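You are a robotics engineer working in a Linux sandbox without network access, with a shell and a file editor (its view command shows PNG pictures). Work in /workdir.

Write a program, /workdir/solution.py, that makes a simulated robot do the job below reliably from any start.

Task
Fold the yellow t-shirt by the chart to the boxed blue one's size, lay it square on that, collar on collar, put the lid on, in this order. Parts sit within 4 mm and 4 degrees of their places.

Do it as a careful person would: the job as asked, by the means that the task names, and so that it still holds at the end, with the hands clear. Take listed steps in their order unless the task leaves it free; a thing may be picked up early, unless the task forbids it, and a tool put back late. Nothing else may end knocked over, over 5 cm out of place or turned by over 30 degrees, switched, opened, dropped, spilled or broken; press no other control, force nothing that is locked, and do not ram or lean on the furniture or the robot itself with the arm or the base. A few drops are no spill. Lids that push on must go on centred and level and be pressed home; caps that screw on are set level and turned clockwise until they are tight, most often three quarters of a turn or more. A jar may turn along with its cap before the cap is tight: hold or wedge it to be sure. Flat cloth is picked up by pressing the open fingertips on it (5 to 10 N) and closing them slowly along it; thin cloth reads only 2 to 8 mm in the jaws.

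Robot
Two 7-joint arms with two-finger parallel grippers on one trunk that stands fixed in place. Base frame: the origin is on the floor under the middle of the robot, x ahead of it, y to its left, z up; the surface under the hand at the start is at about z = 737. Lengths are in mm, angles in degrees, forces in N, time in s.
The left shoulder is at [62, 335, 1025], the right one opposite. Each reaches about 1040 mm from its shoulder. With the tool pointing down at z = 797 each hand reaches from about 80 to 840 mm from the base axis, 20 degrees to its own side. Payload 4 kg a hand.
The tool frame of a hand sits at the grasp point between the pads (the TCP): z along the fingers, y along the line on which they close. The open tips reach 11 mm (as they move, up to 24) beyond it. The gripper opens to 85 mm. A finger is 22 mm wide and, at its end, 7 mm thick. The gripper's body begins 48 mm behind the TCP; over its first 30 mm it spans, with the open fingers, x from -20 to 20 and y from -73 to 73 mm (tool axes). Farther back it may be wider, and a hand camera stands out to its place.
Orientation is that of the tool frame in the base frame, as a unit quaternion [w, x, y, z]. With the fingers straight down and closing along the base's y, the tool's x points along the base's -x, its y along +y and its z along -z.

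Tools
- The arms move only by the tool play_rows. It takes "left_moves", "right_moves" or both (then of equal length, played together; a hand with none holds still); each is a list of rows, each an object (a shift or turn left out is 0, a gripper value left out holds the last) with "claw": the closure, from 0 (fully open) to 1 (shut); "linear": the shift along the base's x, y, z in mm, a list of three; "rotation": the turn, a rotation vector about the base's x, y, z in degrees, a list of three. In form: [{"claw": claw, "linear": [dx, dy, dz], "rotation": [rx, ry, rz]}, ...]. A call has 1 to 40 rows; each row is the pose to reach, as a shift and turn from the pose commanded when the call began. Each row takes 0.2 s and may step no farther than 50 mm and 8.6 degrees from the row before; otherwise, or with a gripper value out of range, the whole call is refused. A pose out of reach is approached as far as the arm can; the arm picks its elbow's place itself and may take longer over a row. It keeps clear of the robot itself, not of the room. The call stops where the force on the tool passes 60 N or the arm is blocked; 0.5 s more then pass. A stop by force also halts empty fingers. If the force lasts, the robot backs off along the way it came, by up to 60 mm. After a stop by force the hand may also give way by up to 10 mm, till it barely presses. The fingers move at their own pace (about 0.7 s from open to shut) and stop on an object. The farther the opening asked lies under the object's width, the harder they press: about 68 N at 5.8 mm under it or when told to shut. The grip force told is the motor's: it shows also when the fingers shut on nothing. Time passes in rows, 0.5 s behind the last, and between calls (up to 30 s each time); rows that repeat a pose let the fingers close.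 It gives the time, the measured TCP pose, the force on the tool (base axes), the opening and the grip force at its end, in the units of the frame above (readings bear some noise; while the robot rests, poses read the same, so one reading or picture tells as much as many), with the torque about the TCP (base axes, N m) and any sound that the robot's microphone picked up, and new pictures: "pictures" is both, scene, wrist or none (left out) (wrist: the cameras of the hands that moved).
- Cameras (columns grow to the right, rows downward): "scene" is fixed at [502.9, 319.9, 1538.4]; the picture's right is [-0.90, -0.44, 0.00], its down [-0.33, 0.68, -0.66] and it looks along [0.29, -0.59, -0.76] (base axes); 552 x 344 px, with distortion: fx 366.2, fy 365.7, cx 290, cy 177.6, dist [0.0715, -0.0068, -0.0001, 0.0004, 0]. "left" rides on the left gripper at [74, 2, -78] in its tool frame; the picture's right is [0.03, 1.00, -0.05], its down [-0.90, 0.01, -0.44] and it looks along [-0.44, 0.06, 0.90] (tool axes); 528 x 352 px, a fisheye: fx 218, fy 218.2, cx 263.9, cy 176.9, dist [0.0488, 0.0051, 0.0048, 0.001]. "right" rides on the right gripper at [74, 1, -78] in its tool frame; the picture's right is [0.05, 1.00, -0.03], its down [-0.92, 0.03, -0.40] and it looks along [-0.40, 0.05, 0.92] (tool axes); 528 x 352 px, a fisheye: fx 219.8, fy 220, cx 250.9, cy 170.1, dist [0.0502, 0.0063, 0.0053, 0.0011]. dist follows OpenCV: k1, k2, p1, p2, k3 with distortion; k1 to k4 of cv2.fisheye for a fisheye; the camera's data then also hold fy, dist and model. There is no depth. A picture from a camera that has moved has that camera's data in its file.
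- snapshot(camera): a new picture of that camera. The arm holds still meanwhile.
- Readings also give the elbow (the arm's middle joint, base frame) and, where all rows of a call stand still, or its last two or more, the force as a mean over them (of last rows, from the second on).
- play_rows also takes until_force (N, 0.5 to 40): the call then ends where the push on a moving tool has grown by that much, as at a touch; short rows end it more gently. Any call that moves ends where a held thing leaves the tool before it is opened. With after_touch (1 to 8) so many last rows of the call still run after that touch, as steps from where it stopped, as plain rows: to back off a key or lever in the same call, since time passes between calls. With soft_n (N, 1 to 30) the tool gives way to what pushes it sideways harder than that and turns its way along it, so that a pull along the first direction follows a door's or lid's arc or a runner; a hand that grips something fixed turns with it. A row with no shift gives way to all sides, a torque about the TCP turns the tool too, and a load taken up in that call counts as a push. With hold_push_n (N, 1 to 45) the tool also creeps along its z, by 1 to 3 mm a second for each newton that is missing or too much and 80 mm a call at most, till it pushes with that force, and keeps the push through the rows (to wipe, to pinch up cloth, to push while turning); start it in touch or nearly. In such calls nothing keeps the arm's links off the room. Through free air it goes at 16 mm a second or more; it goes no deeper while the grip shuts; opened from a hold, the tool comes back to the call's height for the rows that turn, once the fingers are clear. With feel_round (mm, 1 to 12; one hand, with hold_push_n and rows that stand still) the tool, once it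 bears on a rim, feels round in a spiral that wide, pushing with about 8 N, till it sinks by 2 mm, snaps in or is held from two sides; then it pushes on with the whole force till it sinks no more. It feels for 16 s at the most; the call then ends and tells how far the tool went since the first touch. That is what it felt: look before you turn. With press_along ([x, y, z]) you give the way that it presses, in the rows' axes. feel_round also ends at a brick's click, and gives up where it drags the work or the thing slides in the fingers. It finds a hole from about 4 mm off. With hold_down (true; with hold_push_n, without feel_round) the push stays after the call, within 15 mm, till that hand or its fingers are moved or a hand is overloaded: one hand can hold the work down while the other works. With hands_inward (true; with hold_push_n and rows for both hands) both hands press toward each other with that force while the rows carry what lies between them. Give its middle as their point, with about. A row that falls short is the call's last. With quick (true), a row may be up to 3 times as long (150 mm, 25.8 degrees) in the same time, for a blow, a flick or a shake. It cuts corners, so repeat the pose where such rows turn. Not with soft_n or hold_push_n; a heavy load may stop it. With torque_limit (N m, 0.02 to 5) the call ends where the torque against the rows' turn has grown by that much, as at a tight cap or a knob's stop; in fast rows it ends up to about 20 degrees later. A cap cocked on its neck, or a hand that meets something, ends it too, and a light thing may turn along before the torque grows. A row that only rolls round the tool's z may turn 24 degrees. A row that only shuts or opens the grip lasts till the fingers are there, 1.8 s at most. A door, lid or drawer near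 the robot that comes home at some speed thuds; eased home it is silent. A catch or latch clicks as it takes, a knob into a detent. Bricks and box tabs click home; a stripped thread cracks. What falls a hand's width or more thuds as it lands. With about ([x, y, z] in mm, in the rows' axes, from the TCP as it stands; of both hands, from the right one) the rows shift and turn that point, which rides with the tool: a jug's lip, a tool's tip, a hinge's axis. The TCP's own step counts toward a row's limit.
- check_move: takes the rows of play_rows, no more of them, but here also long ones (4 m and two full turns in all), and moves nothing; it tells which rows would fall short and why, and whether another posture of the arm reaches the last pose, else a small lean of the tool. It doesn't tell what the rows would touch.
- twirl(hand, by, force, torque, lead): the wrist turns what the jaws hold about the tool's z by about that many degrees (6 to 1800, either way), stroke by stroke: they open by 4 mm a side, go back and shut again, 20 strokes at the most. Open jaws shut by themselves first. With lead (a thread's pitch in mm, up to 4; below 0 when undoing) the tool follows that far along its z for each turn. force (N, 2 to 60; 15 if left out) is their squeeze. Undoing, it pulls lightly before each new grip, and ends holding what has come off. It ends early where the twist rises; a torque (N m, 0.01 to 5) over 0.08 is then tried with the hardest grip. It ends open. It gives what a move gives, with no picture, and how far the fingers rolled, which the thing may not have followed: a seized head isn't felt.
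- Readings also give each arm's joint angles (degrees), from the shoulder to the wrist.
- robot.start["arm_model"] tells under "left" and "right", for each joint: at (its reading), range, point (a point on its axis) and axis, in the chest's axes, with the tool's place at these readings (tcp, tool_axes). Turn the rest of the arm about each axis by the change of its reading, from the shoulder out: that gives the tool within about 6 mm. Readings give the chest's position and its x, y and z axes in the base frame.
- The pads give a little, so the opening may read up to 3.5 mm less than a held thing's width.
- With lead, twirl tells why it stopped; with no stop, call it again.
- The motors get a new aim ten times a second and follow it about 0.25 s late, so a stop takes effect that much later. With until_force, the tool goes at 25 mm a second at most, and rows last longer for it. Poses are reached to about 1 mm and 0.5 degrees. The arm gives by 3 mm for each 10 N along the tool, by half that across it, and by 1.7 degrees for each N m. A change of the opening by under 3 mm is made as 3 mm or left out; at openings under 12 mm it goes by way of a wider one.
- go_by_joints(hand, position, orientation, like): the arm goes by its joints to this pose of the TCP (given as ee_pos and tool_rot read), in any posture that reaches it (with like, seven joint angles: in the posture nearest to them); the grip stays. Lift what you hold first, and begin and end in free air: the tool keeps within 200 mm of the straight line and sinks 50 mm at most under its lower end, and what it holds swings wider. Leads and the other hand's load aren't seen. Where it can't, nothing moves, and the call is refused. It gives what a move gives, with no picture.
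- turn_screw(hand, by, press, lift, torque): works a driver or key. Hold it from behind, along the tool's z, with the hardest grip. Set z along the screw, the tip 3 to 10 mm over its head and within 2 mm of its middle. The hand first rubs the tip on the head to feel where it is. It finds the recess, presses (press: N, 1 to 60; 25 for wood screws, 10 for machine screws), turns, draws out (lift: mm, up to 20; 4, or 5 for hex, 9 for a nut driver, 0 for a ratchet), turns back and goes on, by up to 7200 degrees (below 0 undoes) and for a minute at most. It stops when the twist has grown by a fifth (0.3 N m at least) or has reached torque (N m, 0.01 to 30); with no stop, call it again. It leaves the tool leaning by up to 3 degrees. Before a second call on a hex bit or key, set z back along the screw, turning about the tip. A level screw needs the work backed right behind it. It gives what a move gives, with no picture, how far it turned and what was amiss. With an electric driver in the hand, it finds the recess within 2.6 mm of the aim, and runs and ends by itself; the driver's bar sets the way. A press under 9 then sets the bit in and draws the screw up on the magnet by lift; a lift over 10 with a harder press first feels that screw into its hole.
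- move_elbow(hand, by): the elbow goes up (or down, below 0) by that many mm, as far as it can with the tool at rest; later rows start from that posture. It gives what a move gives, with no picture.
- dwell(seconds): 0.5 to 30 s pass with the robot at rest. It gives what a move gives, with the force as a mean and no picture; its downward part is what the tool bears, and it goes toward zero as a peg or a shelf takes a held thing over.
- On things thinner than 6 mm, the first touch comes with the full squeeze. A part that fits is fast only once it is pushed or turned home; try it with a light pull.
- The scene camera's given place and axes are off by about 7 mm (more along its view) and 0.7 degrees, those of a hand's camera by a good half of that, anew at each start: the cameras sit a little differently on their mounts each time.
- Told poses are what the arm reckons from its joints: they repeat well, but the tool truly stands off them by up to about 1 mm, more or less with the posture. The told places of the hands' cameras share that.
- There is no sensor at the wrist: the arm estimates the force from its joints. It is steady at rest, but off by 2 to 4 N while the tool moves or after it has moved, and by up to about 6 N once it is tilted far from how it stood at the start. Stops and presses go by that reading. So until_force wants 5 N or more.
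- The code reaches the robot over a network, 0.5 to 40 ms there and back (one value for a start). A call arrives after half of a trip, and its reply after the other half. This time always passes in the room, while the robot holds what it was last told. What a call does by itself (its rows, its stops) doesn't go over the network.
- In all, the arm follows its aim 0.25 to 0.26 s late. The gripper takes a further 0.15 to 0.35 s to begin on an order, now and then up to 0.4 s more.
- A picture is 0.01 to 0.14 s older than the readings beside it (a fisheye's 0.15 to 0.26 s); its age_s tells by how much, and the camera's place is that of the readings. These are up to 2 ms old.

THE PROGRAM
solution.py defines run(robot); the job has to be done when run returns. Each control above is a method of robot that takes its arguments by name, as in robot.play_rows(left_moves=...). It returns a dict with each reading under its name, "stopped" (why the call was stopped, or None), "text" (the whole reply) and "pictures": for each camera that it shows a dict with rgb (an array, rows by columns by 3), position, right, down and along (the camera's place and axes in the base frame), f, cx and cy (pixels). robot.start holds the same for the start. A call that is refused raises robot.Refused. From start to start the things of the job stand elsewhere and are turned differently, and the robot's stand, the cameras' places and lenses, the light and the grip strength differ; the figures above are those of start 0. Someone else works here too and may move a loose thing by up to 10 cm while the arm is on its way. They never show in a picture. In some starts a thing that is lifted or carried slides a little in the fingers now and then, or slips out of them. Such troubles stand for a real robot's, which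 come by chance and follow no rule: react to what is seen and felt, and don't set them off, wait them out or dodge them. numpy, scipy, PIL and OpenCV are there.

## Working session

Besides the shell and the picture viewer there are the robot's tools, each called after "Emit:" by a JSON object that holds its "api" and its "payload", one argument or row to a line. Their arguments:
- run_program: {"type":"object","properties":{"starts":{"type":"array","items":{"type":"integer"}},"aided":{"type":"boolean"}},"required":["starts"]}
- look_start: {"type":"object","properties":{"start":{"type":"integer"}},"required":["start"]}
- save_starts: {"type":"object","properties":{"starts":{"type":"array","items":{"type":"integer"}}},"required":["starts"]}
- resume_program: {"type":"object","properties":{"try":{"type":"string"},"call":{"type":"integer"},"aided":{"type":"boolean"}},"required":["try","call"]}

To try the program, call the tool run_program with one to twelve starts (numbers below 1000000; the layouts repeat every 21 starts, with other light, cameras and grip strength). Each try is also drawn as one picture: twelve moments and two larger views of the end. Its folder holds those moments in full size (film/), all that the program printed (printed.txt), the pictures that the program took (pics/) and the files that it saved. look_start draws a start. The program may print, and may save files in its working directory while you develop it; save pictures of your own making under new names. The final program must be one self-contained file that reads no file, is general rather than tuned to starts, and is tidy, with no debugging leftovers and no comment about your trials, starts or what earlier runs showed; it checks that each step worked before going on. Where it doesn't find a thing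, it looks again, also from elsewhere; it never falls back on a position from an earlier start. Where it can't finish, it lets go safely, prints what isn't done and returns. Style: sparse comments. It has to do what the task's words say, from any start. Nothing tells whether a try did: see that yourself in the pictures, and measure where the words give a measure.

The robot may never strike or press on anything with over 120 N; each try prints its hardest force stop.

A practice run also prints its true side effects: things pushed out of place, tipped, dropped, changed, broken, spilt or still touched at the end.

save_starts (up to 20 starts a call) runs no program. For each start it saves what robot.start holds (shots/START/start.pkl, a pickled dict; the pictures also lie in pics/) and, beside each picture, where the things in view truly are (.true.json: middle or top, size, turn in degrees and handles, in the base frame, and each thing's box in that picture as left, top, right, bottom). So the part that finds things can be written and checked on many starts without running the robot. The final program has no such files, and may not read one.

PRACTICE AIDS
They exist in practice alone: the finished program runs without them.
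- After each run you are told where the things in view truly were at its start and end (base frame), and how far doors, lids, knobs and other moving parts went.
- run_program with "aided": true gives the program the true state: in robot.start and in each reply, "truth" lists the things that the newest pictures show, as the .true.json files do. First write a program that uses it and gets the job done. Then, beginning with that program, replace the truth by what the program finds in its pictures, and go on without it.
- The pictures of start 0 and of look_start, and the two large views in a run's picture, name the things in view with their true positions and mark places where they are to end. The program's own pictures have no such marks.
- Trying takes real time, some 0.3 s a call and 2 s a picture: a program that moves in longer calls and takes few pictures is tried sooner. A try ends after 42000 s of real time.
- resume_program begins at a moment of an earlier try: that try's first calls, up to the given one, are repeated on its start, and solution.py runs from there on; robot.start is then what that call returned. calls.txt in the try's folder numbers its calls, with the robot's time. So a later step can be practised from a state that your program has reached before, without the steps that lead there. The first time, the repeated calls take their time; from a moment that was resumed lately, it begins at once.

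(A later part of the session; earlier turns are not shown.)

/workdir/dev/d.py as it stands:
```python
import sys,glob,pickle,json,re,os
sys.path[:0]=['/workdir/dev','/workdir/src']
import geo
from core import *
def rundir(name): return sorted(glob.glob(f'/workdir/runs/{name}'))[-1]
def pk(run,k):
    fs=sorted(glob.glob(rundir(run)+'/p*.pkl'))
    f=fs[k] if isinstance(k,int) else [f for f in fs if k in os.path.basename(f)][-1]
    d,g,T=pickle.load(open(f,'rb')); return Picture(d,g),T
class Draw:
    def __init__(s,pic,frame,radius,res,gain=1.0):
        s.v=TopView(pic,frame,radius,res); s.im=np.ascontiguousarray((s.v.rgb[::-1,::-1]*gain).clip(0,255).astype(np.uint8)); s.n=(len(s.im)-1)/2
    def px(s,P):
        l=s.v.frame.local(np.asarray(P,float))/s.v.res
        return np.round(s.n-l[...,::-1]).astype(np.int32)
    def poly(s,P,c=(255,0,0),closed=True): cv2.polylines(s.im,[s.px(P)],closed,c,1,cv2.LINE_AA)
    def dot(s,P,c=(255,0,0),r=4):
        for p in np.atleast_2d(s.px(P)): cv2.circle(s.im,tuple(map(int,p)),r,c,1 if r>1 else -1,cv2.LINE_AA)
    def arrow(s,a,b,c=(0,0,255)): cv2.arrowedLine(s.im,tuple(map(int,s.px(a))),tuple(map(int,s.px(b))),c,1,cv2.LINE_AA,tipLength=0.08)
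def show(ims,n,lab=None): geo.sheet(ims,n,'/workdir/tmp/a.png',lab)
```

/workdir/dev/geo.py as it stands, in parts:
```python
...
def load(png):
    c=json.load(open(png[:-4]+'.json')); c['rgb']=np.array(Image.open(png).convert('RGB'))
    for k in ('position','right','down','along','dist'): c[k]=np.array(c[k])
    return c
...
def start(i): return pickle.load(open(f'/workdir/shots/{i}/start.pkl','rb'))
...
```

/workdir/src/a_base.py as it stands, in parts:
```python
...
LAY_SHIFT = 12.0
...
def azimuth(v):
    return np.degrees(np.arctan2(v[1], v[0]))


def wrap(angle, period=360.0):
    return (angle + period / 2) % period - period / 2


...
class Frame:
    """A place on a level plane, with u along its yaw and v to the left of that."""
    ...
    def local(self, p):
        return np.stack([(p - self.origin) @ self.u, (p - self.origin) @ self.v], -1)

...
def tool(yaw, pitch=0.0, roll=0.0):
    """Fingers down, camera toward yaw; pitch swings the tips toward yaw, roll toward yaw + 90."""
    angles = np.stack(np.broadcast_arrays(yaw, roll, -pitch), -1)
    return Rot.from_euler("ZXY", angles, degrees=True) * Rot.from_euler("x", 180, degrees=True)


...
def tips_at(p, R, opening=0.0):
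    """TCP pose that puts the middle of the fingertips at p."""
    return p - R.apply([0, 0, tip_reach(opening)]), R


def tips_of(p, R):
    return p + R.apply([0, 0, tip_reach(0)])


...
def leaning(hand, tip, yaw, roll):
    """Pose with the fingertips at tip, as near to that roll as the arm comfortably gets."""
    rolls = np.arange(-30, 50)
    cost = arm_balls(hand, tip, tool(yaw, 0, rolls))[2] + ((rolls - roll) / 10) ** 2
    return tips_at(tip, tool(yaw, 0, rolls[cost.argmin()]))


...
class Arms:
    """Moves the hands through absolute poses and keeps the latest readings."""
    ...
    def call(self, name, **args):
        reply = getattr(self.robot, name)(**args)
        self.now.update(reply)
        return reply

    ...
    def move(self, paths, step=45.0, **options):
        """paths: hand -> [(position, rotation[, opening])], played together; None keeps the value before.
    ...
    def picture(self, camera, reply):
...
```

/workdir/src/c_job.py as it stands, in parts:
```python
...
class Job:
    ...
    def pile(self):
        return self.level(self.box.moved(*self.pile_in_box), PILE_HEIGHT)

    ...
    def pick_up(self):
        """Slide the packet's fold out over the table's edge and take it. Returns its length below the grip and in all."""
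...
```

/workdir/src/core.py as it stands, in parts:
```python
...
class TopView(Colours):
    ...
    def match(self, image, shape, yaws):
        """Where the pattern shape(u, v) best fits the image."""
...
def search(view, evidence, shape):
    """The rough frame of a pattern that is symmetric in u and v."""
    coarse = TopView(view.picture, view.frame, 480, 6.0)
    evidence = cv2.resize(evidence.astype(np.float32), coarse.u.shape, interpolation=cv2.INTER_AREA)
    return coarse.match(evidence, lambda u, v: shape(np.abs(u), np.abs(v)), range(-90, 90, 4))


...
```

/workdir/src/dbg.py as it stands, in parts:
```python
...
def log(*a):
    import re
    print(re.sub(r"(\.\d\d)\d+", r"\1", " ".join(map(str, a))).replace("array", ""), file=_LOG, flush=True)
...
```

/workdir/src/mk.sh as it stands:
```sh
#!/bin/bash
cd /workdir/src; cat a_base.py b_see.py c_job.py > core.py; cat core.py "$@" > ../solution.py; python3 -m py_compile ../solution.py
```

Emit:
{"api": "run_program", "payload": {
  "starts": [0,1,2,3,4,5,6,7,8,9,10,11],
  "aided": true
}}

```text
start 0: the program ran to its end; ended at 211 s after 123 calls; force stops 0; side effects: none; picture: runs/019_start0/film.png
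truly, at the start (base frame, mm): yellow baby t-shirt middle [732.0, 55.0, 740.0], its own corners (two of the hem, then the upper outer ends) [[552.0, -65.0, 748.0], [552.0, 187.0, 741.0], [824.0, 262.0, 740.0], [809.0, -155.0, 738.0]], the middle of its top edge [891.0, 51.0, 739.0], 100% lying open; white bow lid middle [622.0, -568.0, 789.0], turned -85.0 degrees; folded blue baby t-shirt middle [659.0, -270.0, 754.0]; baby gift box middle [661.0, -269.0, 757.0], turned -94.0 degrees
truly, at the end (base frame, mm): yellow baby t-shirt middle [655.0, -264.0, 779.0], its own corners (two of the hem, then the upper outer ends) [[754.0, -231.0, 781.0], [739.0, -288.0, 775.0], [654.0, -252.0, 778.0], [655.0, -313.0, 778.0]], the middle of its top edge [738.0, -277.0, 794.0], 25% lying open; white bow lid middle [658.0, -269.0, 793.0], turned -94.0 degrees; folded blue baby t-shirt middle [657.0, -269.0, 753.0]; baby gift box middle [658.0, -268.0, 757.0], turned -94.0 degrees

start 1: the program ran to its end; ended at 166 s after 92 calls; force stops 0; side effects: none; picture: runs/019_start1/film.png
truly, at the start (base frame, mm): yellow baby t-shirt middle [722.0, -58.0, 745.0], its own corners (two of the hem, then the upper outer ends) [[508.0, -138.0, 744.0], [691.0, -34.0, 767.0], [851.0, 131.0, 745.0], [752.0, -275.0, 744.0]], the middle of its top edge [873.0, -89.0, 743.0], 94% lying open; white bow lid middle [684.0, -649.0, 792.0], turned -117.0 degrees; folded blue baby t-shirt middle [593.0, -373.0, 758.0]; baby gift box middle [595.0, -372.0, 761.0], turned -101.0 degrees
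truly, at the end (base frame, mm): yellow baby t-shirt middle [720.0, -7.0, 744.0], its own corners (two of the hem, then the upper outer ends) [[508.0, -85.0, 743.0], [586.0, 158.0, 748.0], [847.0, 149.0, 743.0], [748.0, -231.0, 744.0]], the middle of its top edge [875.0, -49.0, 743.0], 100% lying open; white bow lid middle [684.0, -649.0, 792.0], turned -117.0 degrees; folded blue baby t-shirt middle [593.0, -373.0, 758.0]; baby gift box middle [595.0, -372.0, 761.0], turned -101.0 degrees
Stopped: a side would not fold in neatly. Not done: fold the yellow t-shirt, lay it on the blue one, put the lid on.

start 2: the program ran to its end; ended at 268 s after 163 calls; force stops 0; side effects: none; picture: runs/019_start2/film.png
truly, at the start (base frame, mm): yellow baby t-shirt middle [742.0, 72.0, 738.0], its own corners (two of the hem, then the upper outer ends) [[558.0, -49.0, 736.0], [572.0, 220.0, 738.0], [856.0, 256.0, 737.0], [829.0, -127.0, 736.0]], the middle of its top edge [877.0, 37.0, 736.0], 96% lying open; white bow lid middle [703.0, -567.0, 787.0], turned -81.0 degrees
truly, at the end (base frame, mm): yellow baby t-shirt middle [755.0, -288.0, 775.0], its own corners (two of the hem, then the upper outer ends) [[844.0, -227.0, 756.0], [843.0, -290.0, 768.0], [764.0, -255.0, 780.0], [773.0, -332.0, 770.0]], the middle of its top edge [835.0, -265.0, 775.0], 26% lying open; white bow lid middle [751.0, -285.0, 791.0], turned -72.0 degrees; folded blue baby t-shirt middle [752.0, -285.0, 751.0]; baby gift box middle [752.0, -284.0, 755.0], turned -72.0 degrees

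start 3: the program ran to its end; ended at 205 s after 126 calls; force stops 0; side effects: none; picture: runs/019_start3/film.png
truly, at the start (base frame, mm): yellow baby t-shirt middle [650.0, -269.0, 737.0], its own corners (two of the hem, then the upper outer ends) [[424.0, -287.0, 737.0], [566.0, -59.0, 740.0], [835.0, -138.0, 738.0], [614.0, -493.0, 738.0]], the middle of its top edge [786.0, -354.0, 737.0], 100% lying open; white bow lid middle [342.0, -791.0, 785.0], turned -108.0 degrees; folded blue baby t-shirt middle [416.0, -563.0, 751.0]; baby gift box middle [418.0, -563.0, 755.0], turned -113.0 degrees
truly, at the end (base frame, mm): yellow baby t-shirt middle [410.0, -560.0, 775.0], its own corners (two of the hem, then the upper outer ends) [[517.0, -541.0, 782.0], [474.0, -633.0, 775.0], [437.0, -522.0, 780.0], [403.0, -605.0, 771.0]], the middle of its top edge [489.0, -607.0, 771.0], 28% lying open; white bow lid middle [417.0, -563.0, 789.0], turned -113.0 degrees; folded blue baby t-shirt middle [416.0, -563.0, 751.0]; baby gift box middle [418.0, -563.0, 755.0], turned -113.0 degrees

start 4: the program ran to its end; ended at 224 s after 133 calls; force stops 0; side effects: none; picture: runs/019_start4/film.png
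truly, at the start (base frame, mm): yellow baby t-shirt middle [687.0, 188.0, 749.0], its own corners (two of the hem, then the upper outer ends) [[554.0, 56.0, 748.0], [493.0, 303.0, 750.0], [754.0, 404.0, 749.0], [790.0, -12.0, 749.0]], the middle of its top edge [846.0, 202.0, 748.0], 100% lying open; white bow lid middle [708.0, -449.0, 798.0], turned -107.0 degrees
truly, at the end (base frame, mm): yellow baby t-shirt middle [748.0, -180.0, 789.0], its own corners (two of the hem, then the upper outer ends) [[857.0, -148.0, 787.0], [831.0, -202.0, 785.0], [755.0, -168.0, 792.0], [740.0, -214.0, 788.0]], the middle of its top edge [829.0, -190.0, 795.0], 24% lying open; white bow lid middle [751.0, -182.0, 802.0], turned -94.0 degrees; baby gift box middle [750.0, -182.0, 767.0], turned -94.0 degrees

start 5: the program ran to its end; ended at 218 s after 133 calls; force stops 0; side effects: none; picture: runs/019_start5/film.png
truly, at the start (base frame, mm): yellow baby t-shirt middle [719.0, 60.0, 735.0], its own corners (two of the hem, then the upper outer ends) [[693.0, 41.0, 746.0], [541.0, 199.0, 739.0], [817.0, 256.0, 733.0], [781.0, -159.0, 733.0]], the middle of its top edge [871.0, 42.0, 733.0], 93% lying open; white bow lid middle [650.0, -556.0, 780.0], turned -108.0 degrees; folded blue baby t-shirt middle [677.0, -298.0, 747.0]; baby gift box middle [679.0, -297.0, 750.0], turned -106.0 degrees
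truly, at the end (base frame, mm): yellow baby t-shirt middle [666.0, -293.0, 770.0], its own corners (two of the hem, then the upper outer ends) [[765.0, -279.0, 770.0], [742.0, -356.0, 774.0], [686.0, -252.0, 773.0], [662.0, -338.0, 766.0]], the middle of its top edge [748.0, -323.0, 770.0], 26% lying open; white bow lid middle [680.0, -297.0, 784.0], turned -106.0 degrees; folded blue baby t-shirt middle [677.0, -298.0, 747.0]; baby gift box middle [680.0, -297.0, 750.0], turned -106.0 degrees

start 6: the program ran to its end; ended at 285 s after 176 calls; force stops 0; side effects: none; picture: runs/019_start6/film.png
truly, at the start (base frame, mm): yellow baby t-shirt middle [718.0, 85.0, 746.0], its own corners (two of the hem, then the upper outer ends) [[524.0, -30.0, 744.0], [618.0, 137.0, 765.0], [807.0, 291.0, 743.0], [790.0, -125.0, 745.0]], the middle of its top edge [872.0, 80.0, 744.0], 95% lying open; white bow lid middle [670.0, -517.0, 793.0], turned -76.0 degrees
truly, at the end (base frame, mm): yellow baby t-shirt middle [665.0, -259.0, 785.0], its own corners (two of the hem, then the upper outer ends) [[760.0, -222.0, 790.0], [753.0, -316.0, 774.0], [675.0, -222.0, 785.0], [667.0, -309.0, 781.0]], the middle of its top edge [753.0, -262.0, 782.0], 26% lying open; white bow lid middle [683.0, -262.0, 797.0], turned -93.0 degrees; folded blue baby t-shirt middle [681.0, -263.0, 759.0]; baby gift box middle [683.0, -262.0, 762.0], turned -93.0 degrees

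start 7: the program ran to its end; ended at 219 s after 136 calls; force stops 0; side effects: none; picture: runs/019_start7/film.png
truly, at the start (base frame, mm): yellow baby t-shirt middle [641.0, -327.0, 747.0], its own corners (two of the hem, then the upper outer ends) [[558.0, -255.0, 753.0], [571.0, -113.0, 748.0], [832.0, -215.0, 746.0], [577.0, -544.0, 746.0]], the middle of its top edge [765.0, -426.0, 745.0], 96% lying open; white bow lid middle [264.0, -776.0, 797.0], turned -130.0 degrees; folded blue baby t-shirt middle [395.0, -582.0, 760.0]; baby gift box middle [397.0, -583.0, 764.0], turned -127.0 degrees
truly, at the end (base frame, mm): yellow baby t-shirt middle [385.0, -572.0, 785.0], its own corners (two of the hem, then the upper outer ends) [[480.0, -598.0, 781.0], [430.0, -674.0, 783.0], [407.0, -542.0, 787.0], [361.0, -612.0, 788.0]], the middle of its top edge [447.0, -632.0, 794.0], 27% lying open; white bow lid middle [397.0, -582.0, 801.0], turned -126.0 degrees; folded blue baby t-shirt middle [394.0, -582.0, 760.0]; baby gift box middle [397.0, -583.0, 764.0], turned -127.0 degrees

start 8: the program ran to its end; ended at 178 s after 102 calls; force stops 0; side effects: none; picture: runs/019_start8/film.png
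truly, at the start (base frame, mm): yellow baby t-shirt middle [706.0, 47.0, 733.0], its own corners (two of the hem, then the upper outer ends) [[510.0, -66.0, 733.0], [540.0, 201.0, 735.0], [817.0, 245.0, 734.0], [769.0, -171.0, 734.0]], the middle of its top edge [865.0, 29.0, 732.0], 100% lying open; white bow lid middle [624.0, -597.0, 783.0], turned -52.0 degrees; folded blue baby t-shirt middle [663.0, -306.0, 747.0]; baby gift box middle [665.0, -305.0, 751.0], turned -98.0 degrees
truly, at the end (base frame, mm): yellow baby t-shirt middle [626.0, -298.0, 773.0], its own corners (two of the hem, then the upper outer ends) [[730.0, -273.0, 768.0], [689.0, -320.0, 764.0], [632.0, -277.0, 774.0], [616.0, -339.0, 763.0]], the middle of its top edge [714.0, -322.0, 773.0], 25% lying open; white bow lid middle [624.0, -597.0, 783.0], turned -52.0 degrees; folded blue baby t-shirt middle [663.0, -306.0, 747.0]; baby gift box middle [665.0, -305.0, 751.0], turned -98.0 degrees
Stopped: the yellow t-shirt does not lie square on the blue one. Not done: lay it on the blue one, put the lid on.

start 9: the program ran to its end; ended at 261 s after 163 calls; force stops 0; side effects: none; picture: runs/019_start9/film.png
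truly, at the start (base frame, mm): yellow baby t-shirt middle [713.0, -17.0, 751.0], its own corners (two of the hem, then the upper outer ends) [[506.0, -108.0, 750.0], [567.0, 125.0, 750.0], [841.0, 169.0, 751.0], [755.0, -240.0, 752.0]], the middle of its top edge [870.0, -50.0, 750.0], 100% lying open; white bow lid middle [587.0, -611.0, 800.0], turned -85.0 degrees; folded blue baby t-shirt middle [624.0, -375.0, 765.0]; baby gift box middle [626.0, -374.0, 769.0], turned -89.0 degrees
truly, at the end (base frame, mm): yellow baby t-shirt middle [621.0, -375.0, 788.0], its own corners (two of the hem, then the upper outer ends) [[706.0, -340.0, 787.0], [710.0, -432.0, 794.0], [632.0, -334.0, 787.0], [630.0, -436.0, 791.0]], the middle of its top edge [710.0, -368.0, 782.0], 27% lying open; white bow lid middle [628.0, -374.0, 804.0], turned -89.0 degrees; baby gift box middle [627.0, -374.0, 769.0], turned -90.0 degrees

start 10: the program ran to its end; ended at 235 s after 141 calls; force stops 0; side effects: none; picture: runs/019_start10/film.png
truly, at the start (base frame, mm): yellow baby t-shirt middle [702.0, 106.0, 737.0], its own corners (two of the hem, then the upper outer ends) [[520.0, -21.0, 735.0], [525.0, 248.0, 739.0], [760.0, 186.0, 766.0], [790.0, -96.0, 736.0]], the middle of its top edge [863.0, 110.0, 735.0], 97% lying open; white bow lid middle [758.0, -484.0, 786.0], turned -102.0 degrees; folded blue baby t-shirt middle [646.0, -237.0, 750.0]; baby gift box middle [648.0, -236.0, 754.0], turned -89.0 degrees
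truly, at the end (base frame, mm): yellow baby t-shirt middle [642.0, -233.0, 776.0], its own corners (two of the hem, then the upper outer ends) [[734.0, -195.0, 775.0], [734.0, -295.0, 771.0], [651.0, -189.0, 781.0], [645.0, -280.0, 776.0]], the middle of its top edge [732.0, -232.0, 778.0], 26% lying open; white bow lid middle [648.0, -236.0, 790.0], turned -89.0 degrees; baby gift box middle [649.0, -236.0, 754.0], turned -89.0 degrees

start 11: the program ran to its end; ended at 224 s after 136 calls; force stops 0; side effects: none; picture: runs/019_start11/film.png
truly, at the start (base frame, mm): yellow baby t-shirt middle [671.0, -281.0, 743.0], its own corners (two of the hem, then the upper outer ends) [[604.0, -247.0, 749.0], [586.0, -71.0, 744.0], [853.0, -155.0, 740.0], [623.0, -503.0, 742.0]], the middle of its top edge [800.0, -370.0, 741.0], 97% lying open; white bow lid middle [310.0, -735.0, 788.0], turned -126.0 degrees; folded blue baby t-shirt middle [436.0, -544.0, 755.0]; baby gift box middle [438.0, -544.0, 758.0], turned -131.0 degrees
truly, at the end (base frame, mm): yellow baby t-shirt middle [432.0, -540.0, 780.0], its own corners (two of the hem, then the upper outer ends) [[549.0, -555.0, 780.0], [471.0, -638.0, 777.0], [466.0, -506.0, 789.0], [408.0, -577.0, 774.0]], the middle of its top edge [496.0, -602.0, 780.0], 27% lying open; white bow lid middle [437.0, -544.0, 792.0], turned -131.0 degrees; folded blue baby t-shirt middle [436.0, -544.0, 755.0]; baby gift box middle [438.0, -544.0, 758.0], turned -131.0 degrees
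```

```bash
cd /workdir && cat > dev/rep.py <<'EOF'
from d import *
# rep.py RUNGLOB : summary per run and a sheet (strip, packet, result in the box)
np.set_printoptions(precision=0,suppress=True,linewidth=200)
ims=[];lab=[]
nums=lambda l:[float(x) for x in re.findall(r'-?\d+\.\d*',l)]
for run in sorted(glob.glob(f'/workdir/runs/{sys.argv[1]}'),key=lambda r:int(r.split('start')[-1])):
    L=open(run+'/log.txt').read().splitlines(); s=run.split('start')[-1]; name=os.path.basename(run)
    cnt=lambda k:sum(k in l for l in L)
    print('==',s,'strokes',cnt('>>> stroke'),'pinch',cnt('] pinch:'),'turn',cnt('] turn_over'),'slides',cnt('>>> slide'),'clamps',cnt('>>> clamp'),'lidgrips',cnt('>>> grip_lid'),'moved',cnt('has_moved -> True'),'|',' | '.join(l[:70] for l in L if re.match('reach|RESULT|inhand|SEAT|EXC|hang',l)), [l for l in L if l.startswith('LID')][-1:])
    for l in L:
        if 'stop=' in l and 'stop=None' not in l and 'changed by as much' not in l: print('     ',l[:170])
    last=None; got={}
    for l in L:
        m=re.match(r'#(\d+) === fit_rectangle',l)
        if m: last=(int(m.group(1)),nums(l))
        if l.startswith('hem pinch'): got['strip']=last
        if '>>> clamp' in l: got['packet']=last
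        if l.startswith('RESULT'): got['box']=last
    print('      ',{k:v[1][4:6] for k,v in got.items()})
    for k,r in (('strip',195),('packet',125),('box',125)):
        if k in got:
            pic,T=pk(name,f'p{got[k][0]:03d}_'); v=got[k][1]
            im=Draw(pic,Frame(v[:3],v[3]),r,r/130,1.1).im
            if k=='box' and 'baby' in T and 'folded' in T:
                F=Frame(T['baby']['centre'],v[3]+wrap(T['baby']['yaw']-v[3],90)); Y=T['yellow']
                print('       truth in box: mid',F.local(np.array(Y['centre'])),'corners',F.local(np.array(Y['corners'])).ravel(),'neck',F.local(np.array(Y['neck'])),'hem',F.local(np.array(Y['own_corners'][:2])).ravel(),'top',Y['top_z']-T['baby']['foot_top_z'][0],'blue',F.local(np.array(T['folded']['centre'])))
        else: im=np.zeros((261,261,3),np.uint8)
        ims.append(cv2.resize(im,(261,261))); lab.append(s)
show(ims,6,lab)
EOF
python3 dev/rep.py '019_*'
```

```text
== 0 strokes 0 pinch 3 turn 3 slides 1 clamps 1 lidgrips 1 moved 0 | reach 83.56 77.25 | reach 77.41 77.25 | RESULT [11.   2.4] 0.14 [166.3 141.9] [162.4 154.5] | inhand [-0.2 -0.6] -0.00 | SEAT 10.79 81.67 ['LID [ 2.3 -0.2] -0.00']
       {'strip': [342.9, 154.9], 'packet': [159.4, 157.8], 'box': [166.3, 141.9]}
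       truth in box: mid [-2.  5.] corners [ 85.  70. -65.  74. -66. -62.  96. -42.] neck [81. -3.] hem [ 95.  44.  84. -14.] top 68.0 blue [ 0. -1.]
== 1 strokes 1 pinch 4 turn 8 slides 0 clamps 0 lidgrips 0 moved 0 | EXC Traceback (most recent call last): []
      #49 [206s t=87.2] turn_over:805 stop=a hand fell short
      #62 [310s t=110.3] turn_over:805 stop=a hand fell short
      #75 [415s t=133.3] turn_over:805 stop=a hand fell short
      #88 [518s t=156.3] turn_over:805 stop=a hand fell short
       {}
== 2 strokes 2 pinch 3 turn 3 slides 1 clamps 1 lidgrips 2 moved 0 | reach 79.99 76.27 | reach 74.48 76.27 | RESULT [ 8.7 -8.6] -3.24 [169.6 146.1] [160.3 152.5] | inhand [-1.7  1.4] -3.75 | SEAT 16.5 81.97 ['LID [-2.7 -1.2] 0.26']
      #137 [892s t=230.0] move_lid:1010 stop=stopped in row 5 (right hand): the held thing left the tool; the commanded pose is now the measured one
       {'strip': [328.1, 149.0], 'packet': [157.1, 151.4], 'box': [169.6, 146.1]}
       truth in box: mid [ 0. -5.] corners [ 91.  53. -54.  71. -80. -63.  74. -82.] neck [84. -8.] hem [104.  25.  83. -34.] top 64.0 blue [-2. -2.]
== 3 strokes 0 pinch 3 turn 3 slides 1 clamps 1 lidgrips 1 moved 0 | reach 76.95 77.84 | reach 75.87 77.84 | RESULT [ 2.5 -1. ] -0.39 [177.4 159.5] [162.4 155.7] | inhand [-0.6 -0.4] -0.21 | SEAT 5.90 77.17 ['LID [-0.4  0.2] -0.18']
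       {'strip': [347.1, 151.8], 'packet': [167.6, 158.7], 'box': [177.4, 159.5]}
       truth in box: mid [-9. -0.] corners [ 78.  74. -78.  70. -85. -72.  78. -73.] neck [ 82. -12.] hem [ 83.  59.  79. -43.] top 67.0 blue [-2. -1.]
== 4 strokes 1 pinch 3 turn 3 slides 1 clamps 1 lidgrips 1 moved 0 | reach 76.49 75.74 | reach 74.73 75.74 | RESULT [7.3 1.5] -1.72 [165.9 140.4] [159.9 151.5] | inhand [-0.  -0.2] -0.19 | SEAT 9.59 80.77 ['LID [0.4 0.7] 0.15']
       {'strip': [319.6, 149.3], 'packet': [155.3, 145.8], 'box': [165.9, 140.4]}
       truth in box: mid [-2.  2.] corners [-67.  69. -58. -71.  84. -60.  99.  51.] neck [79. -1.] hem [104.  43.  82. -13.] top 67.0 blue [-2. -1.]
== 5 strokes 1 pinch 3 turn 3 slides 1 clamps 1 lidgrips 1 moved 0 | reach 71.09 74.55 | reach 70.80 74.55 | RESULT [-2.9 -0.6] 0.07 [163.4 141.8] [157.1 149.1] | inhand [0.3 0.4] 0.14 | SEAT 5.70 77.17 ['LID [0.6 0.2] -0.02']
       {'strip': [337.5, 141.8], 'packet': [163.9, 143.1], 'box': [163.4, 141.8]}
       truth in box: mid [-14.   0.] corners [-84.  71. -87. -70.  69. -82.  78.  75.] neck [73. -6.] hem [ 78.  41.  77. -39.] top 68.0 blue [-2. -2.]
== 6 strokes 3 pinch 3 turn 3 slides 1 clamps 1 lidgrips 2 moved 0 | reach 79.88 75.15 | reach 74.49 75.15 | RESULT [-6.3  3.2] -2.30 [168.  152.3] [157.1 150.3] | inhand [0.  0.7] -0.00 | SEAT 6.89 77.77 ['LID [0.6 0.2] 0.15']
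       {'strip': [331.4, 149.2], 'packet': [161.4, 149.5], 'box': [168.0, 152.3]}
       truth in box: mid [-18.   2.] corners [-83.  76. -88. -63.  58. -71.  75.  68.] neck [70.  4.] hem [ 75.  44.  73. -50.] top 68.0 blue [-2. -1.]
== 7 strokes 1 pinch 3 turn 3 slides 1 clamps 1 lidgrips 1 moved 0 | reach 81.35 76.06 | reach 76.27 76.06 | RESULT [-4.2  0.4] 0.83 [167.4 156.9] [159.9 152.1] | inhand [-0.4 -0.5] 0.13 | SEAT 11.10 81.98 ['LID [0.4 0.3] 0.27']
       {'strip': [342.2, 152.0], 'packet': [168.6, 158.1], 'box': [167.4, 156.9]}
       truth in box: mid [-17.   2.] corners [ 71.  81. -77.  76. -83. -65.  79. -57.] neck [ 69. -10.] hem [ 75.  38.  81. -53.] top 69.0 blue [-3. -1.]
== 8 strokes 0 pinch 3 turn 3 slides 1 clamps 1 lidgrips 0 moved 0 | reach 82.13 76.20 | reach 77.13 76.20 | RESULT [-24.6  -1.3] -3.73 [165.3 137.9] [159.8 152.4] | EXC Traceback (most recent call last): []
       {'strip': [341.0, 153.9], 'packet': [154.5, 156.0], 'box': [165.3, 137.9]}
       truth in box: mid [-40.   2.] corners [-105.   68. -106.  -56.   38.  -75.   56.   62.] neck [ 51. -10.] hem [ 60.  41.  26. -12.] top 71.0 blue [-2. -1.]
== 9 strokes 3 pinch 3 turn 3 slides 2 clamps 1 lidgrips 1 moved 0 | reach 68.21 78.17 | reach 70.59 78.17 | RESULT [4.8 0.4] -0.68 [175.  146.7] [164.2 156.4] | inhand [ 0.7 -0.2] 0.04 | SEAT 9.40 80.47 ['LID [ 1.7 -0.5] 0.03']
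       {'strip': [337.2, 141.0], 'packet': [164.6, 148.9], 'box': [175.0, 146.7]}
       truth in box: mid [-5. -1.] corners [ 73.  76. -73.  74. -77. -61.  76. -82.] neck [84.  6.] hem [ 81.  33.  82. -58.] top 70.0 blue [-2. -1.]
== 10 strokes 1 pinch 3 turn 3 slides 1 clamps 1 lidgrips 1 moved 0 | reach 82.12 75.49 | reach 75.88 75.49 | RESULT [6.6 1.7] -1.66 [170.1 147.4] [159.2 151. ] | inhand [ 0.2 -0.3] -0.22 | SEAT 10.30 81.77 ['LID [0.5 0.4] -0.42']
      #58 [172s t=93.4] come_down:753 stop=stopped in row 14 (left hand): the arm was blocked (arm near the other arm); the commanded pose is now the measured one
       {'strip': [340.9, 152.0], 'packet': [161.6, 148.6], 'box': [170.1, 147.4]}
       truth in box: mid [-7.  3.] corners [ 81.  75. -73.  76. -79. -64.  79. -67.] neck [84.  3.] hem [ 87.  38.  85. -60.] top 67.0 blue [-2. -1.]
== 11 strokes 1 pinch 3 turn 3 slides 1 clamps 1 lidgrips 1 moved 0 | reach 79.54 77.15 | reach 78.29 77.15 | RESULT [ 4.9 -0.5] -0.55 [173.2 154.2] [163.  154.3] | inhand [-0.9 -1.4] -0.10 | SEAT 5.29 76.19 ['LID [ 0.4 -0.6] 0.15']
       {'strip': [346.1, 157.1], 'packet': [167.7, 160.7], 'box': [173.2, 154.2]}
       truth in box: mid [-7. -1.] corners [-73.  72. -72. -74.  83. -74.  91.  65.] neck [82. -6.] hem [ 91.  65.  87. -49.] top 69.0 blue [-2. -1.]
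```

View /workdir/tmp/a.png

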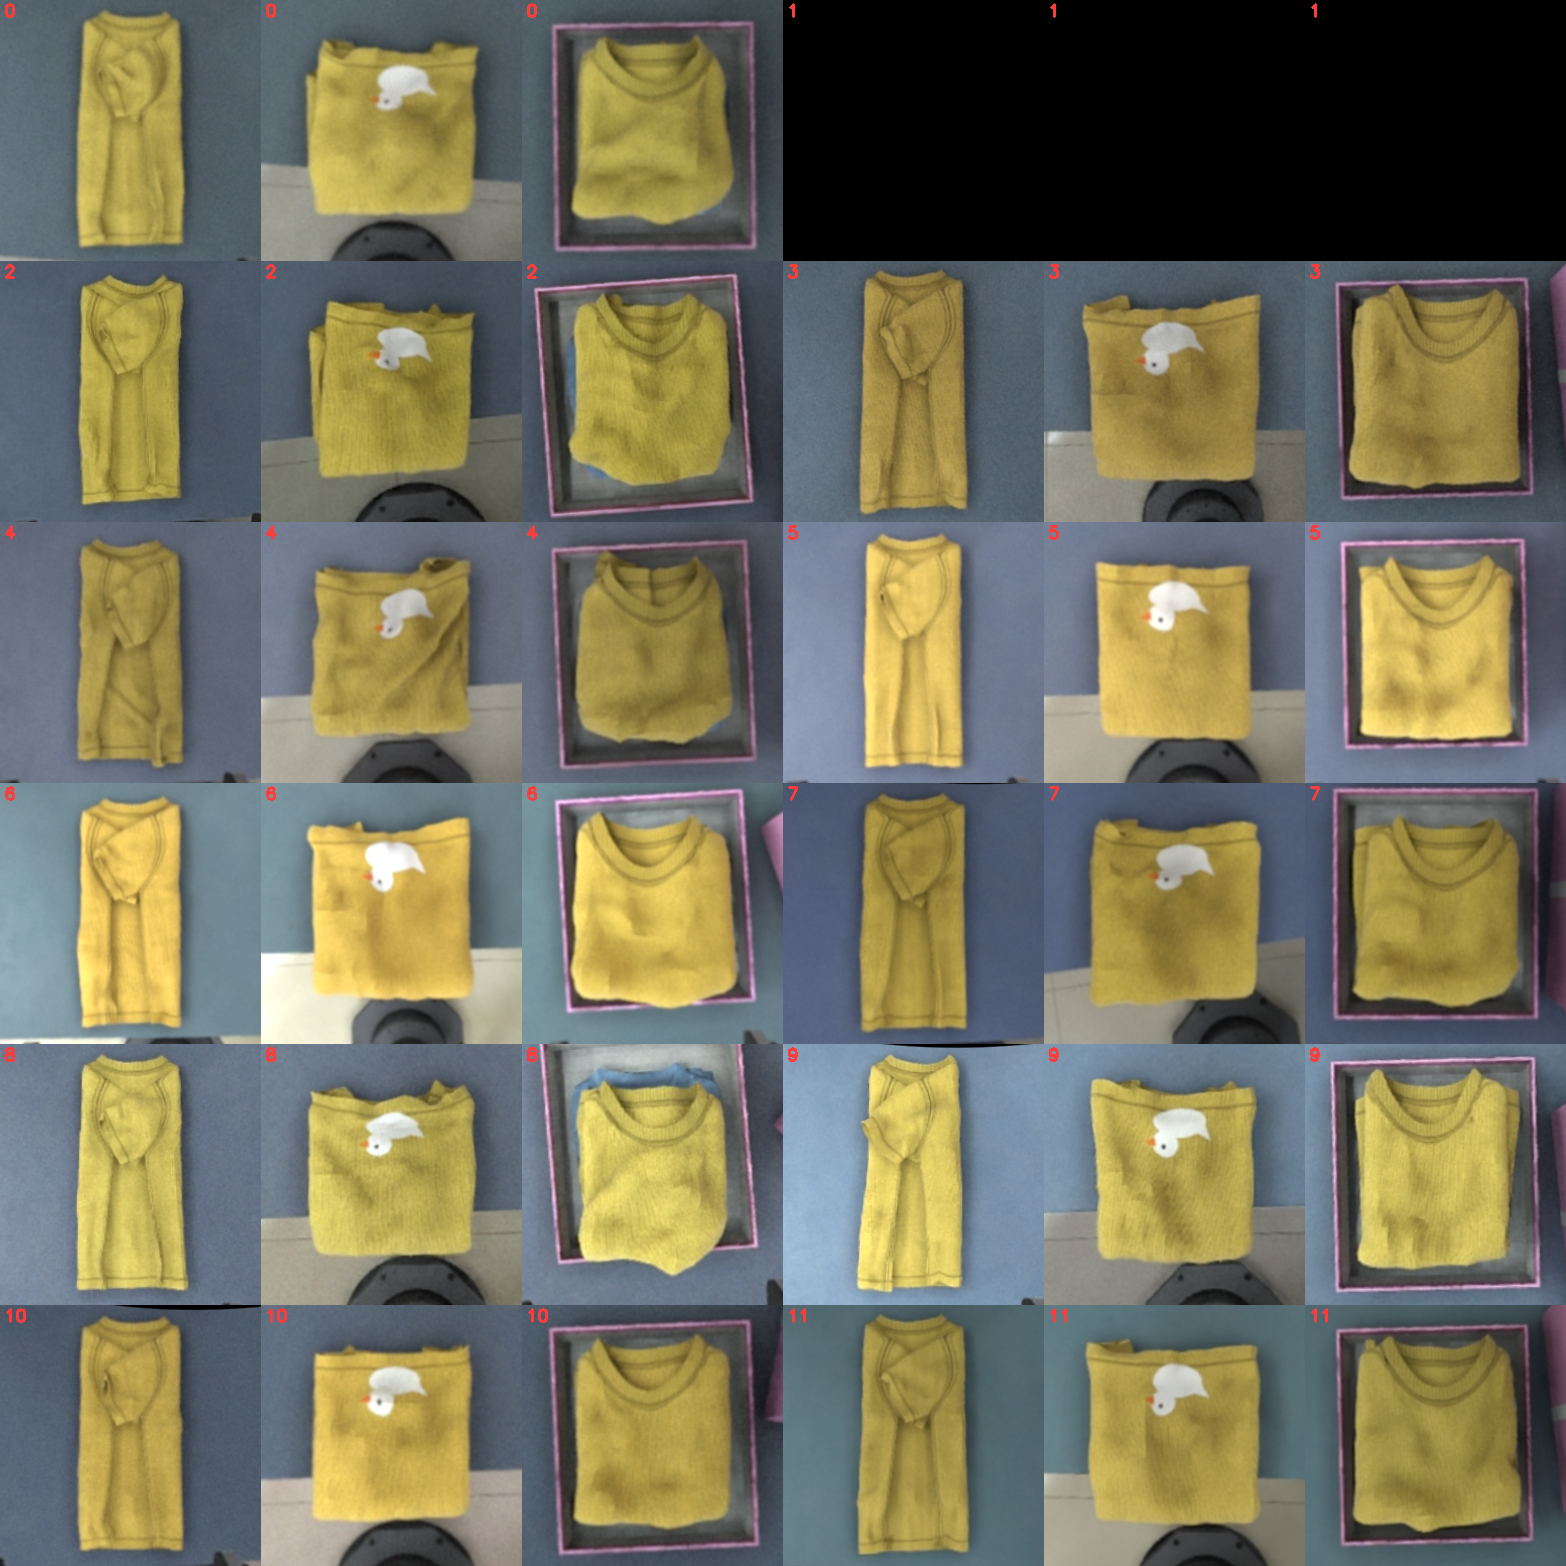

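```bash
cd /workdir && cat > dev/hang.py <<'EOF'
from d import *
np.set_printoptions(precision=0,suppress=True,linewidth=200)
ims=[];lab=[]
for run in sorted(glob.glob(f'/workdir/runs/{sys.argv[1]}'),key=lambda r:int(r.split('start')[-1])):
    s=run.split('start')[-1]; prev=None
    for f in sorted(glob.glob(run+'/p*_right.pkl')):
        d,g,T=pickle.load(open(f,'rb'))
        if 0.5<g[2]<15:
            ims.append(np.asarray(d['rgb'])[:,66:462]); lab.append(s)
            for t in (prev,T):
                if not t: continue
                o=np.array(t['yellow']['own_corners']); print(s,'hem',np.linalg.norm(o[0]-o[1]).round(),'sl',np.linalg.norm(o[2]-o[3]).round(),end=' | ')
            tip=tips_of(g[0],g[1]); F=Frame(tip,azimuth(g[1].apply([1,0,0]))+90); Y=T['yellow']
            P=np.array(Y['own_corners'][:2]+[Y['neck'],Y['centre']]); print('open',g[2],np.c_[F.local(P),P[:,2]-tip[2]].ravel(),'top',(Y['top_z']-tip[2]).round())
        prev=T
show(ims,4,lab)
EOF
python3 dev/hang.py '019_*'; grep -A40 ">>> clamp" runs/019_start8/log.txt | cut -c1-200
```

```text
0 hem 87.0 sl 61.0 | 0 hem 49.0 sl 62.0 | open 5.9 [  -6.   29. -151.  -24.  -16. -156.   23.    3. -125.   -3.    1.  -46.] top 32.0
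2 hem 47.0 sl 61.0 | 2 hem 55.0 sl 74.0 | open 5.5 [ -44.   20. -161.   -3.   -9. -137.   33.   -2. -121.    2.   -3.  -49.] top 32.0
3 hem 89.0 sl 86.0 | 3 hem 93.0 sl 89.0 | open 6.2 [ -13.   51. -139.  -19.  -42. -138.   -1.   -8. -126.   -1.   -0.  -41.] top 40.0
4 hem 99.0 sl 41.0 | 4 hem 49.0 sl 47.0 | open 5.1 [  -9.   35. -164.  -32.   -8. -160.   30.   11. -113.   -0.    5.  -47.] top 31.0
5 hem 62.0 sl 86.0 | 5 hem 62.0 sl 89.0 | open 6.7 [   2.   34. -136.   -3.  -28. -138.   16.   -3. -121.   -0.    1.  -39.] top 39.0
6 hem 71.0 sl 87.0 | 6 hem 86.0 sl 87.0 | open 5.7 [   4.   33. -142.  -42.  -39. -153.   20.    4. -121.   -2.    1.  -42.] top 39.0
7 hem 82.0 sl 80.0 | 7 hem 83.0 sl 85.0 | open 5.6 [ -10.   36. -140.  -29.  -44. -151.    2.  -14. -125.   -1.   -0.  -43.] top 35.0
8 hem 89.0 sl 63.0 | 8 hem 50.0 sl 60.0 | open 6.5 [ -17.   31. -154.  -38.  -14. -161.   30.    3. -131.   -3.    4.  -50.] top 33.0
9 hem 73.0 sl 98.0 | 9 hem 69.0 sl 102.0 | open 6.8 [  -2.   28. -130.  -13.  -41. -135.   11.    9. -123.    2.    1.  -39.] top 41.0
10 hem 61.0 sl 88.0 | 10 hem 68.0 sl 90.0 | open 6.4 [  -1.   32. -144.   -6.  -36. -142.   20.   -2. -126.   -2.   -0.  -43.] top 38.0
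11 hem 90.0 sl 87.0 | 11 hem 87.0 sl 90.0 | open 5.6 [ -13.   39. -149.  -11.  -48. -147.   -7.   -3. -130.    0.    1.  -46.] top 36.0
#85 >>> clamp
#86 [503s t=143.9] clamp:924 stop=None
       right [464.9 -56.8 954.9] F [-1.1, -1.1, 0.1] o 84.8 0.0 q [ 18  31 -25  85  14  67  37]
#87 JUMP right [ 41.  27. -21. 119.  63.  42. -28.] [41.7, 26.9, -20.1, 118.7, 62.8, 41.8, -27.8]
#88 [507s t=150.9] clamp:926 stop=None
       right [450.3   7.6 736.5] F [-1.3, -0.4, 1.8] o 84.8 0.0 q [ 84  77  10 108  92  66 -94]
#89 [520s t=152.4] clamp:927 stop=None
       right [450.1   7.9 748.1] F [-1.4, -2.2, 1.5] o 6.8 19.7 q [ 84  75  11 109  92  66 -94]
#90 [587s t=156.4] clamp:931 stop=None
       right [512.  -62.1 968.5] F [-0.8, 0.8, -0.1] o 6.5 19.7 q [  9  38 -40  75  24  75  33]
#90 === clamp -> True
#90 === pick_up -> (124.76, 154.48)
#91 [692s t=160.1] lay_in:960 stop=None
       right [ 654.9 -192.3  965.3] F [-2.1, -1.8, -1.0] o 6.5 19.1 q [  7  46 -15  52  11  82 -27]
#92 [751s t=163.1] lay_in:962 stop=None
       right [ 797.  -324.3  962.2] F [-1.9, -1.1, 0.2] o 6.5 19.9 q [  2  57   3  32   0  78 -99]
#94 snap {'camera': 'right'} [[[800.0, -321.0, 889.0], [[821.0, -257.0, 950.0], [763.0, -277.0, 817.0], [768.0, -391.0, 942.0], [839.0, -363.0, 813.0]], 972.0, [[790.0, -292.0, 785.0], [763.0, -334.0,
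#94 === find_box -> F([ 669.2 -309.5  771.8], -7.6)
#95 [799s t=166.2] lay_in:969 stop=None
       right [ 737.8 -315.8  897.1] F [-1.4, -0.7, 1.0] o 6.5 20.1 q [   6   42    6   80    2   34 -103]
#96 [845s t=168.7] lay_in:970 stop=None
       right [ 616.1 -298.   804.8] F [-0.2, 0.3, 0.3] o 6.5 19.5 q [  11   39    8  106    2   15 -106]
#97 [865s t=170.6] lay_in:971 stop=None
       right [ 560.8 -290.1  859. ] F [-2.2, -0.4, 1.2] o 45.6 0.0 q [  15   28    9  114    4   17 -110]
#98 [867s t=171.9] withdraw:585 stop=None
       right [ 511.4 -344.1  920.8] F [-0.1, -1.1, 1.2] o 45.6 0.1 q [   5   16    6  120    3   23 -100]
#99 [869s t=175.6] travel:591 stop=None
       left [429.7 370.9 989.6] F [0.9, -2.5, 0.8] o 84.8 0.0 q [-20  13 -17 103   4  64   2]
       right [ 603.9 -294.1  964.2] F [-0.9, -1.4, 0.8] o 85.2 0.1 q [ -7  30 -19  85  15  57 -24]
#101 snap {'camera': 'right'} [[[626.0, -298.0, 773.0], [[570.0, -223.0, 780.0], [552.0, -346.0, 759.0], [692.0, -385.0, 760.0], [729.0, -251.0, 759.0]], 801.0, [[730.0, -273.0, 768.0], [689.0, -320.0
#101 === find_box -> F([ 664.  -305.3  771.8], -7.6)
#101 === fit_rectangle -> (F([ 634.1 -302.7  776.8], -12.2), ([165.3, 137.9]))
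RESULT [-24.6  -1.3] -3.73 [165.3 137.9] [159.8 152.4]
EXC Traceback (most recent call last):
  File "solution.py", line 1112, in w
    try: r = fn(*a, **k)
             ~~^^^^^^^^^
  File "solution.py", line 973, in lay_in
    self.check_pile()
    ~~~~~~~~~~~~~~~^^
  File "solution.py", line 982, in check_pile
```

View /workdir/tmp/a.png

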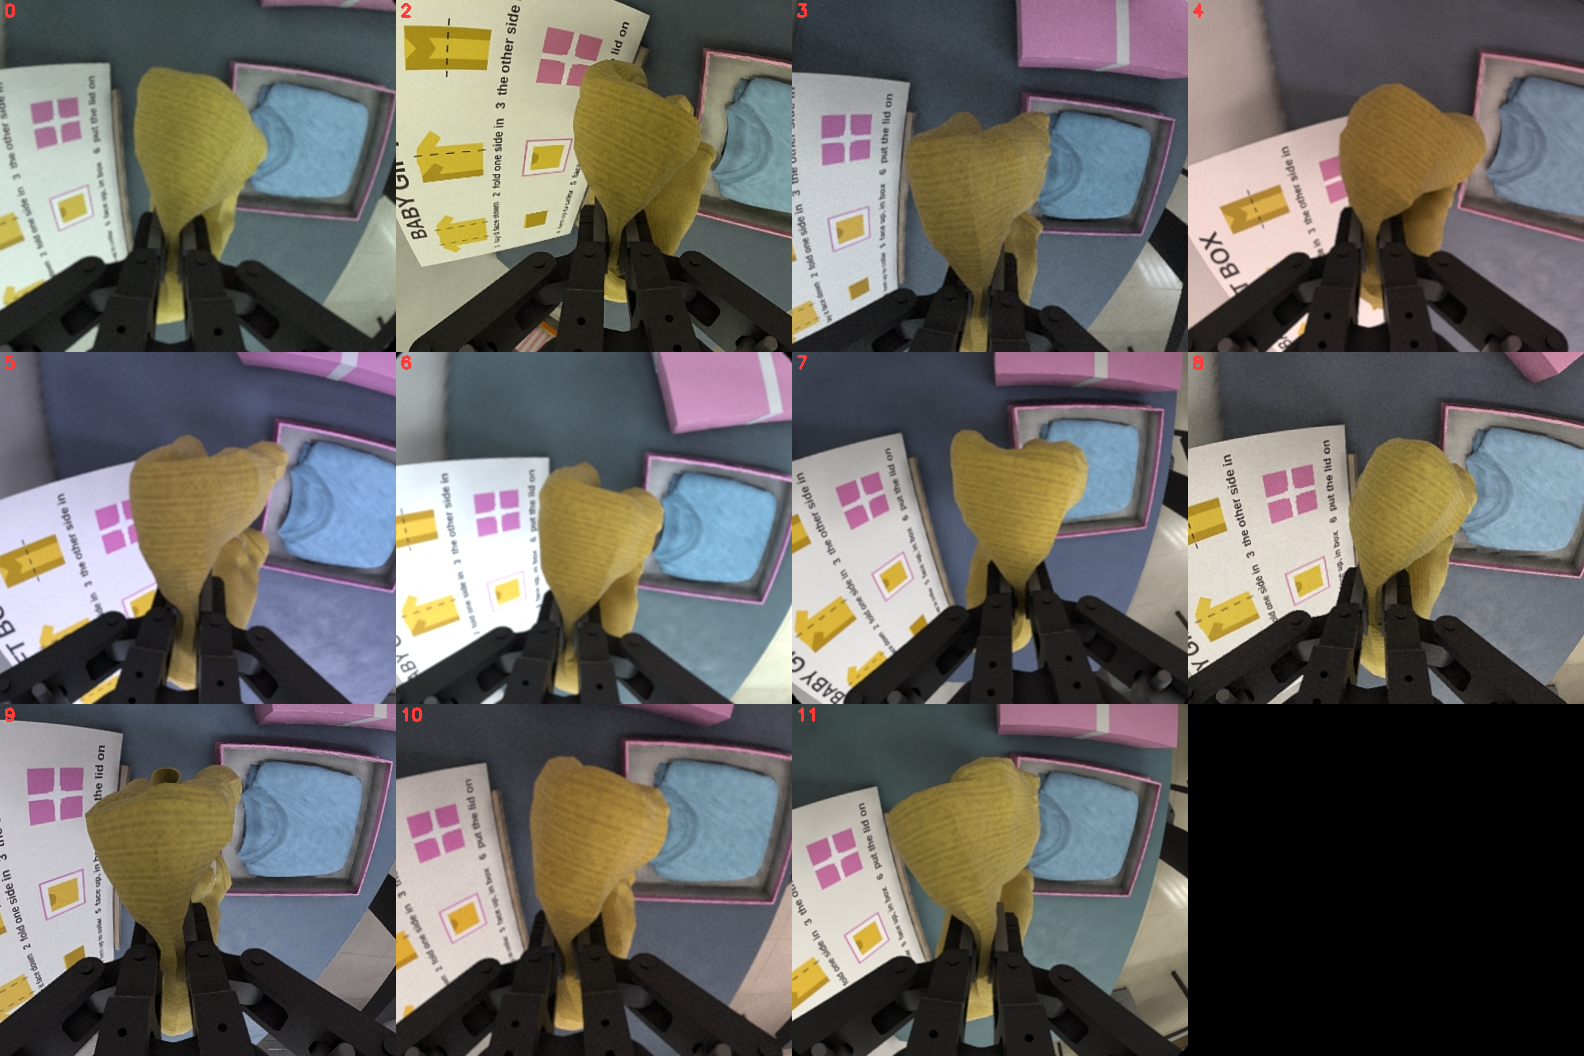

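```bash
cd /workdir/src && cat > res.py <<'EOF'

def restore(robot, name):
    """Job with the state of the run whose calls match this moment."""
    import glob
    for run in sorted(glob.glob(f"/workdir/runs/{name}")):
        for line in open(run + "/calls.txt"):
            n, t = line.split()[:2]
            f = f"{run}/state{int(n):03d}.pk"
            if abs(float(t) - robot.start["t"]) < 0.11 and glob.glob(f):
                job = Job.__new__(Job); job.arms = Arms(robot)
                state, job.arms.camera_error = _pickle.load(open(f, "rb"))
                for k, v in state.items():
                    setattr(job, k, Frame(*v[1:]) if isinstance(v, tuple) and isinstance(v[0], str) else v)
                log("restored", f); job.source = run
                return job
    raise SystemExit("no state")

def watch(job, label):
    job.arms.picture("left", job.arms.call("snapshot", camera="left")); Y = TRUTH["yellow"]; F = job.pile
    P = np.array([tips_of(*job.arms.pose("right")), Y["centre"], Y["neck"]] + Y["own_corners"][:2])
    log("WATCH", _N[0], label, np.c_[F.local(P), P[:, 2] - F.origin[2]].round().tolist())
EOF
cat > t4.py <<'EOF'

def run(robot):
    job = self = restore(robot, "019_start8"); arms = job.arms
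    free, length = job.pick_up()
    def pose(u, height, roll=25):
        return leaning("right", self.pile(length / 2 - free + LAY_SHIFT + u, 0, height), self.pile.yaw - 90, roll)
    halfway = (self.arms.aim["right"][0] + pose(180, free + 58, 0)[0]) / 2
    arms.move({"right": [(halfway, tool((self.packet.yaw + self.pile.yaw) / 2)), pose(180, free + 58, 0)]})
    arms.move({"left": [tips_at(self.pile(20, 190, 35), tool(self.pile.yaw - 90, 0) ) if 0 else (self.pile(20, 300, 200), tool(self.pile.yaw - 90, 30)), tips_at(self.pile(20, 170, 25), tool(self.pile.yaw - 90, 82))]})
    watch(job, "over")
    for u, h, *o in [(170, free + 39), (167, free + 4), (125, free - 6), (100, 112), (75, 105), (50, 80), (20, 48), (0, 26), (-5, 26, 25), (-13, 28, 45), (-23, 32), (-35, 45), (-55, 80), (-70, 130)]:
        arms.move({"right": [(*pose(u, h), *o)]}, step=25); watch(job, (u, h))
EOF
./mk.sh dbg.py res.py t4.py
cat > ../dev/watch.py <<'EOF'
from d import *
ims=[];lab=[]
for run in sys.argv[1:]:
  for l in open(rundir(run)+'/log.txt'):
    if l.startswith('WATCH'):
        print(l.strip()); n=int(l.split()[1]); pic,_=pk(run,f'p{n:03d}_')
        ims.append(cv2.resize(np.asarray(pic.data['rgb'])[0:190,134:394],None,fx=1.5,fy=1.5,interpolation=cv2.INTER_CUBIC)); lab.append(re.search(r'\(.*?\)|over',l).group(0))
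show(ims,4,lab)
EOF
```

```text
(no output)
```

Emit:
{"api": "resume_program", "payload": {
  "try": "019_start8",
  "call": 85,
  "aided": true
}}

```text
start 8: the program ran to its end; ended at 184 s after 39 calls; force stops 0; side effects: none; picture: runs/020_start8/film.png
truly, at the start (base frame, mm): yellow baby t-shirt middle [706.0, 47.0, 733.0], its own corners (two of the hem, then the upper outer ends) [[510.0, -66.0, 733.0], [540.0, 201.0, 735.0], [817.0, 245.0, 734.0], [769.0, -171.0, 734.0]], the middle of its top edge [865.0, 29.0, 732.0], 100% lying open; white bow lid middle [624.0, -597.0, 783.0], turned -52.0 degrees; folded blue baby t-shirt middle [663.0, -306.0, 747.0]; baby gift box middle [665.0, -305.0, 751.0], turned -98.0 degrees
truly, at the end (base frame, mm): yellow baby t-shirt middle [626.0, -301.0, 773.0], its own corners (two of the hem, then the upper outer ends) [[718.0, -293.0, 775.0], [704.0, -325.0, 769.0], [632.0, -272.0, 773.0], [615.0, -341.0, 762.0]], the middle of its top edge [711.0, -324.0, 783.0], 24% lying open; white bow lid middle [624.0, -597.0, 783.0], turned -52.0 degrees; folded blue baby t-shirt middle [663.0, -306.0, 747.0]; baby gift box middle [665.0, -305.0, 751.0], turned -98.0 degrees
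```

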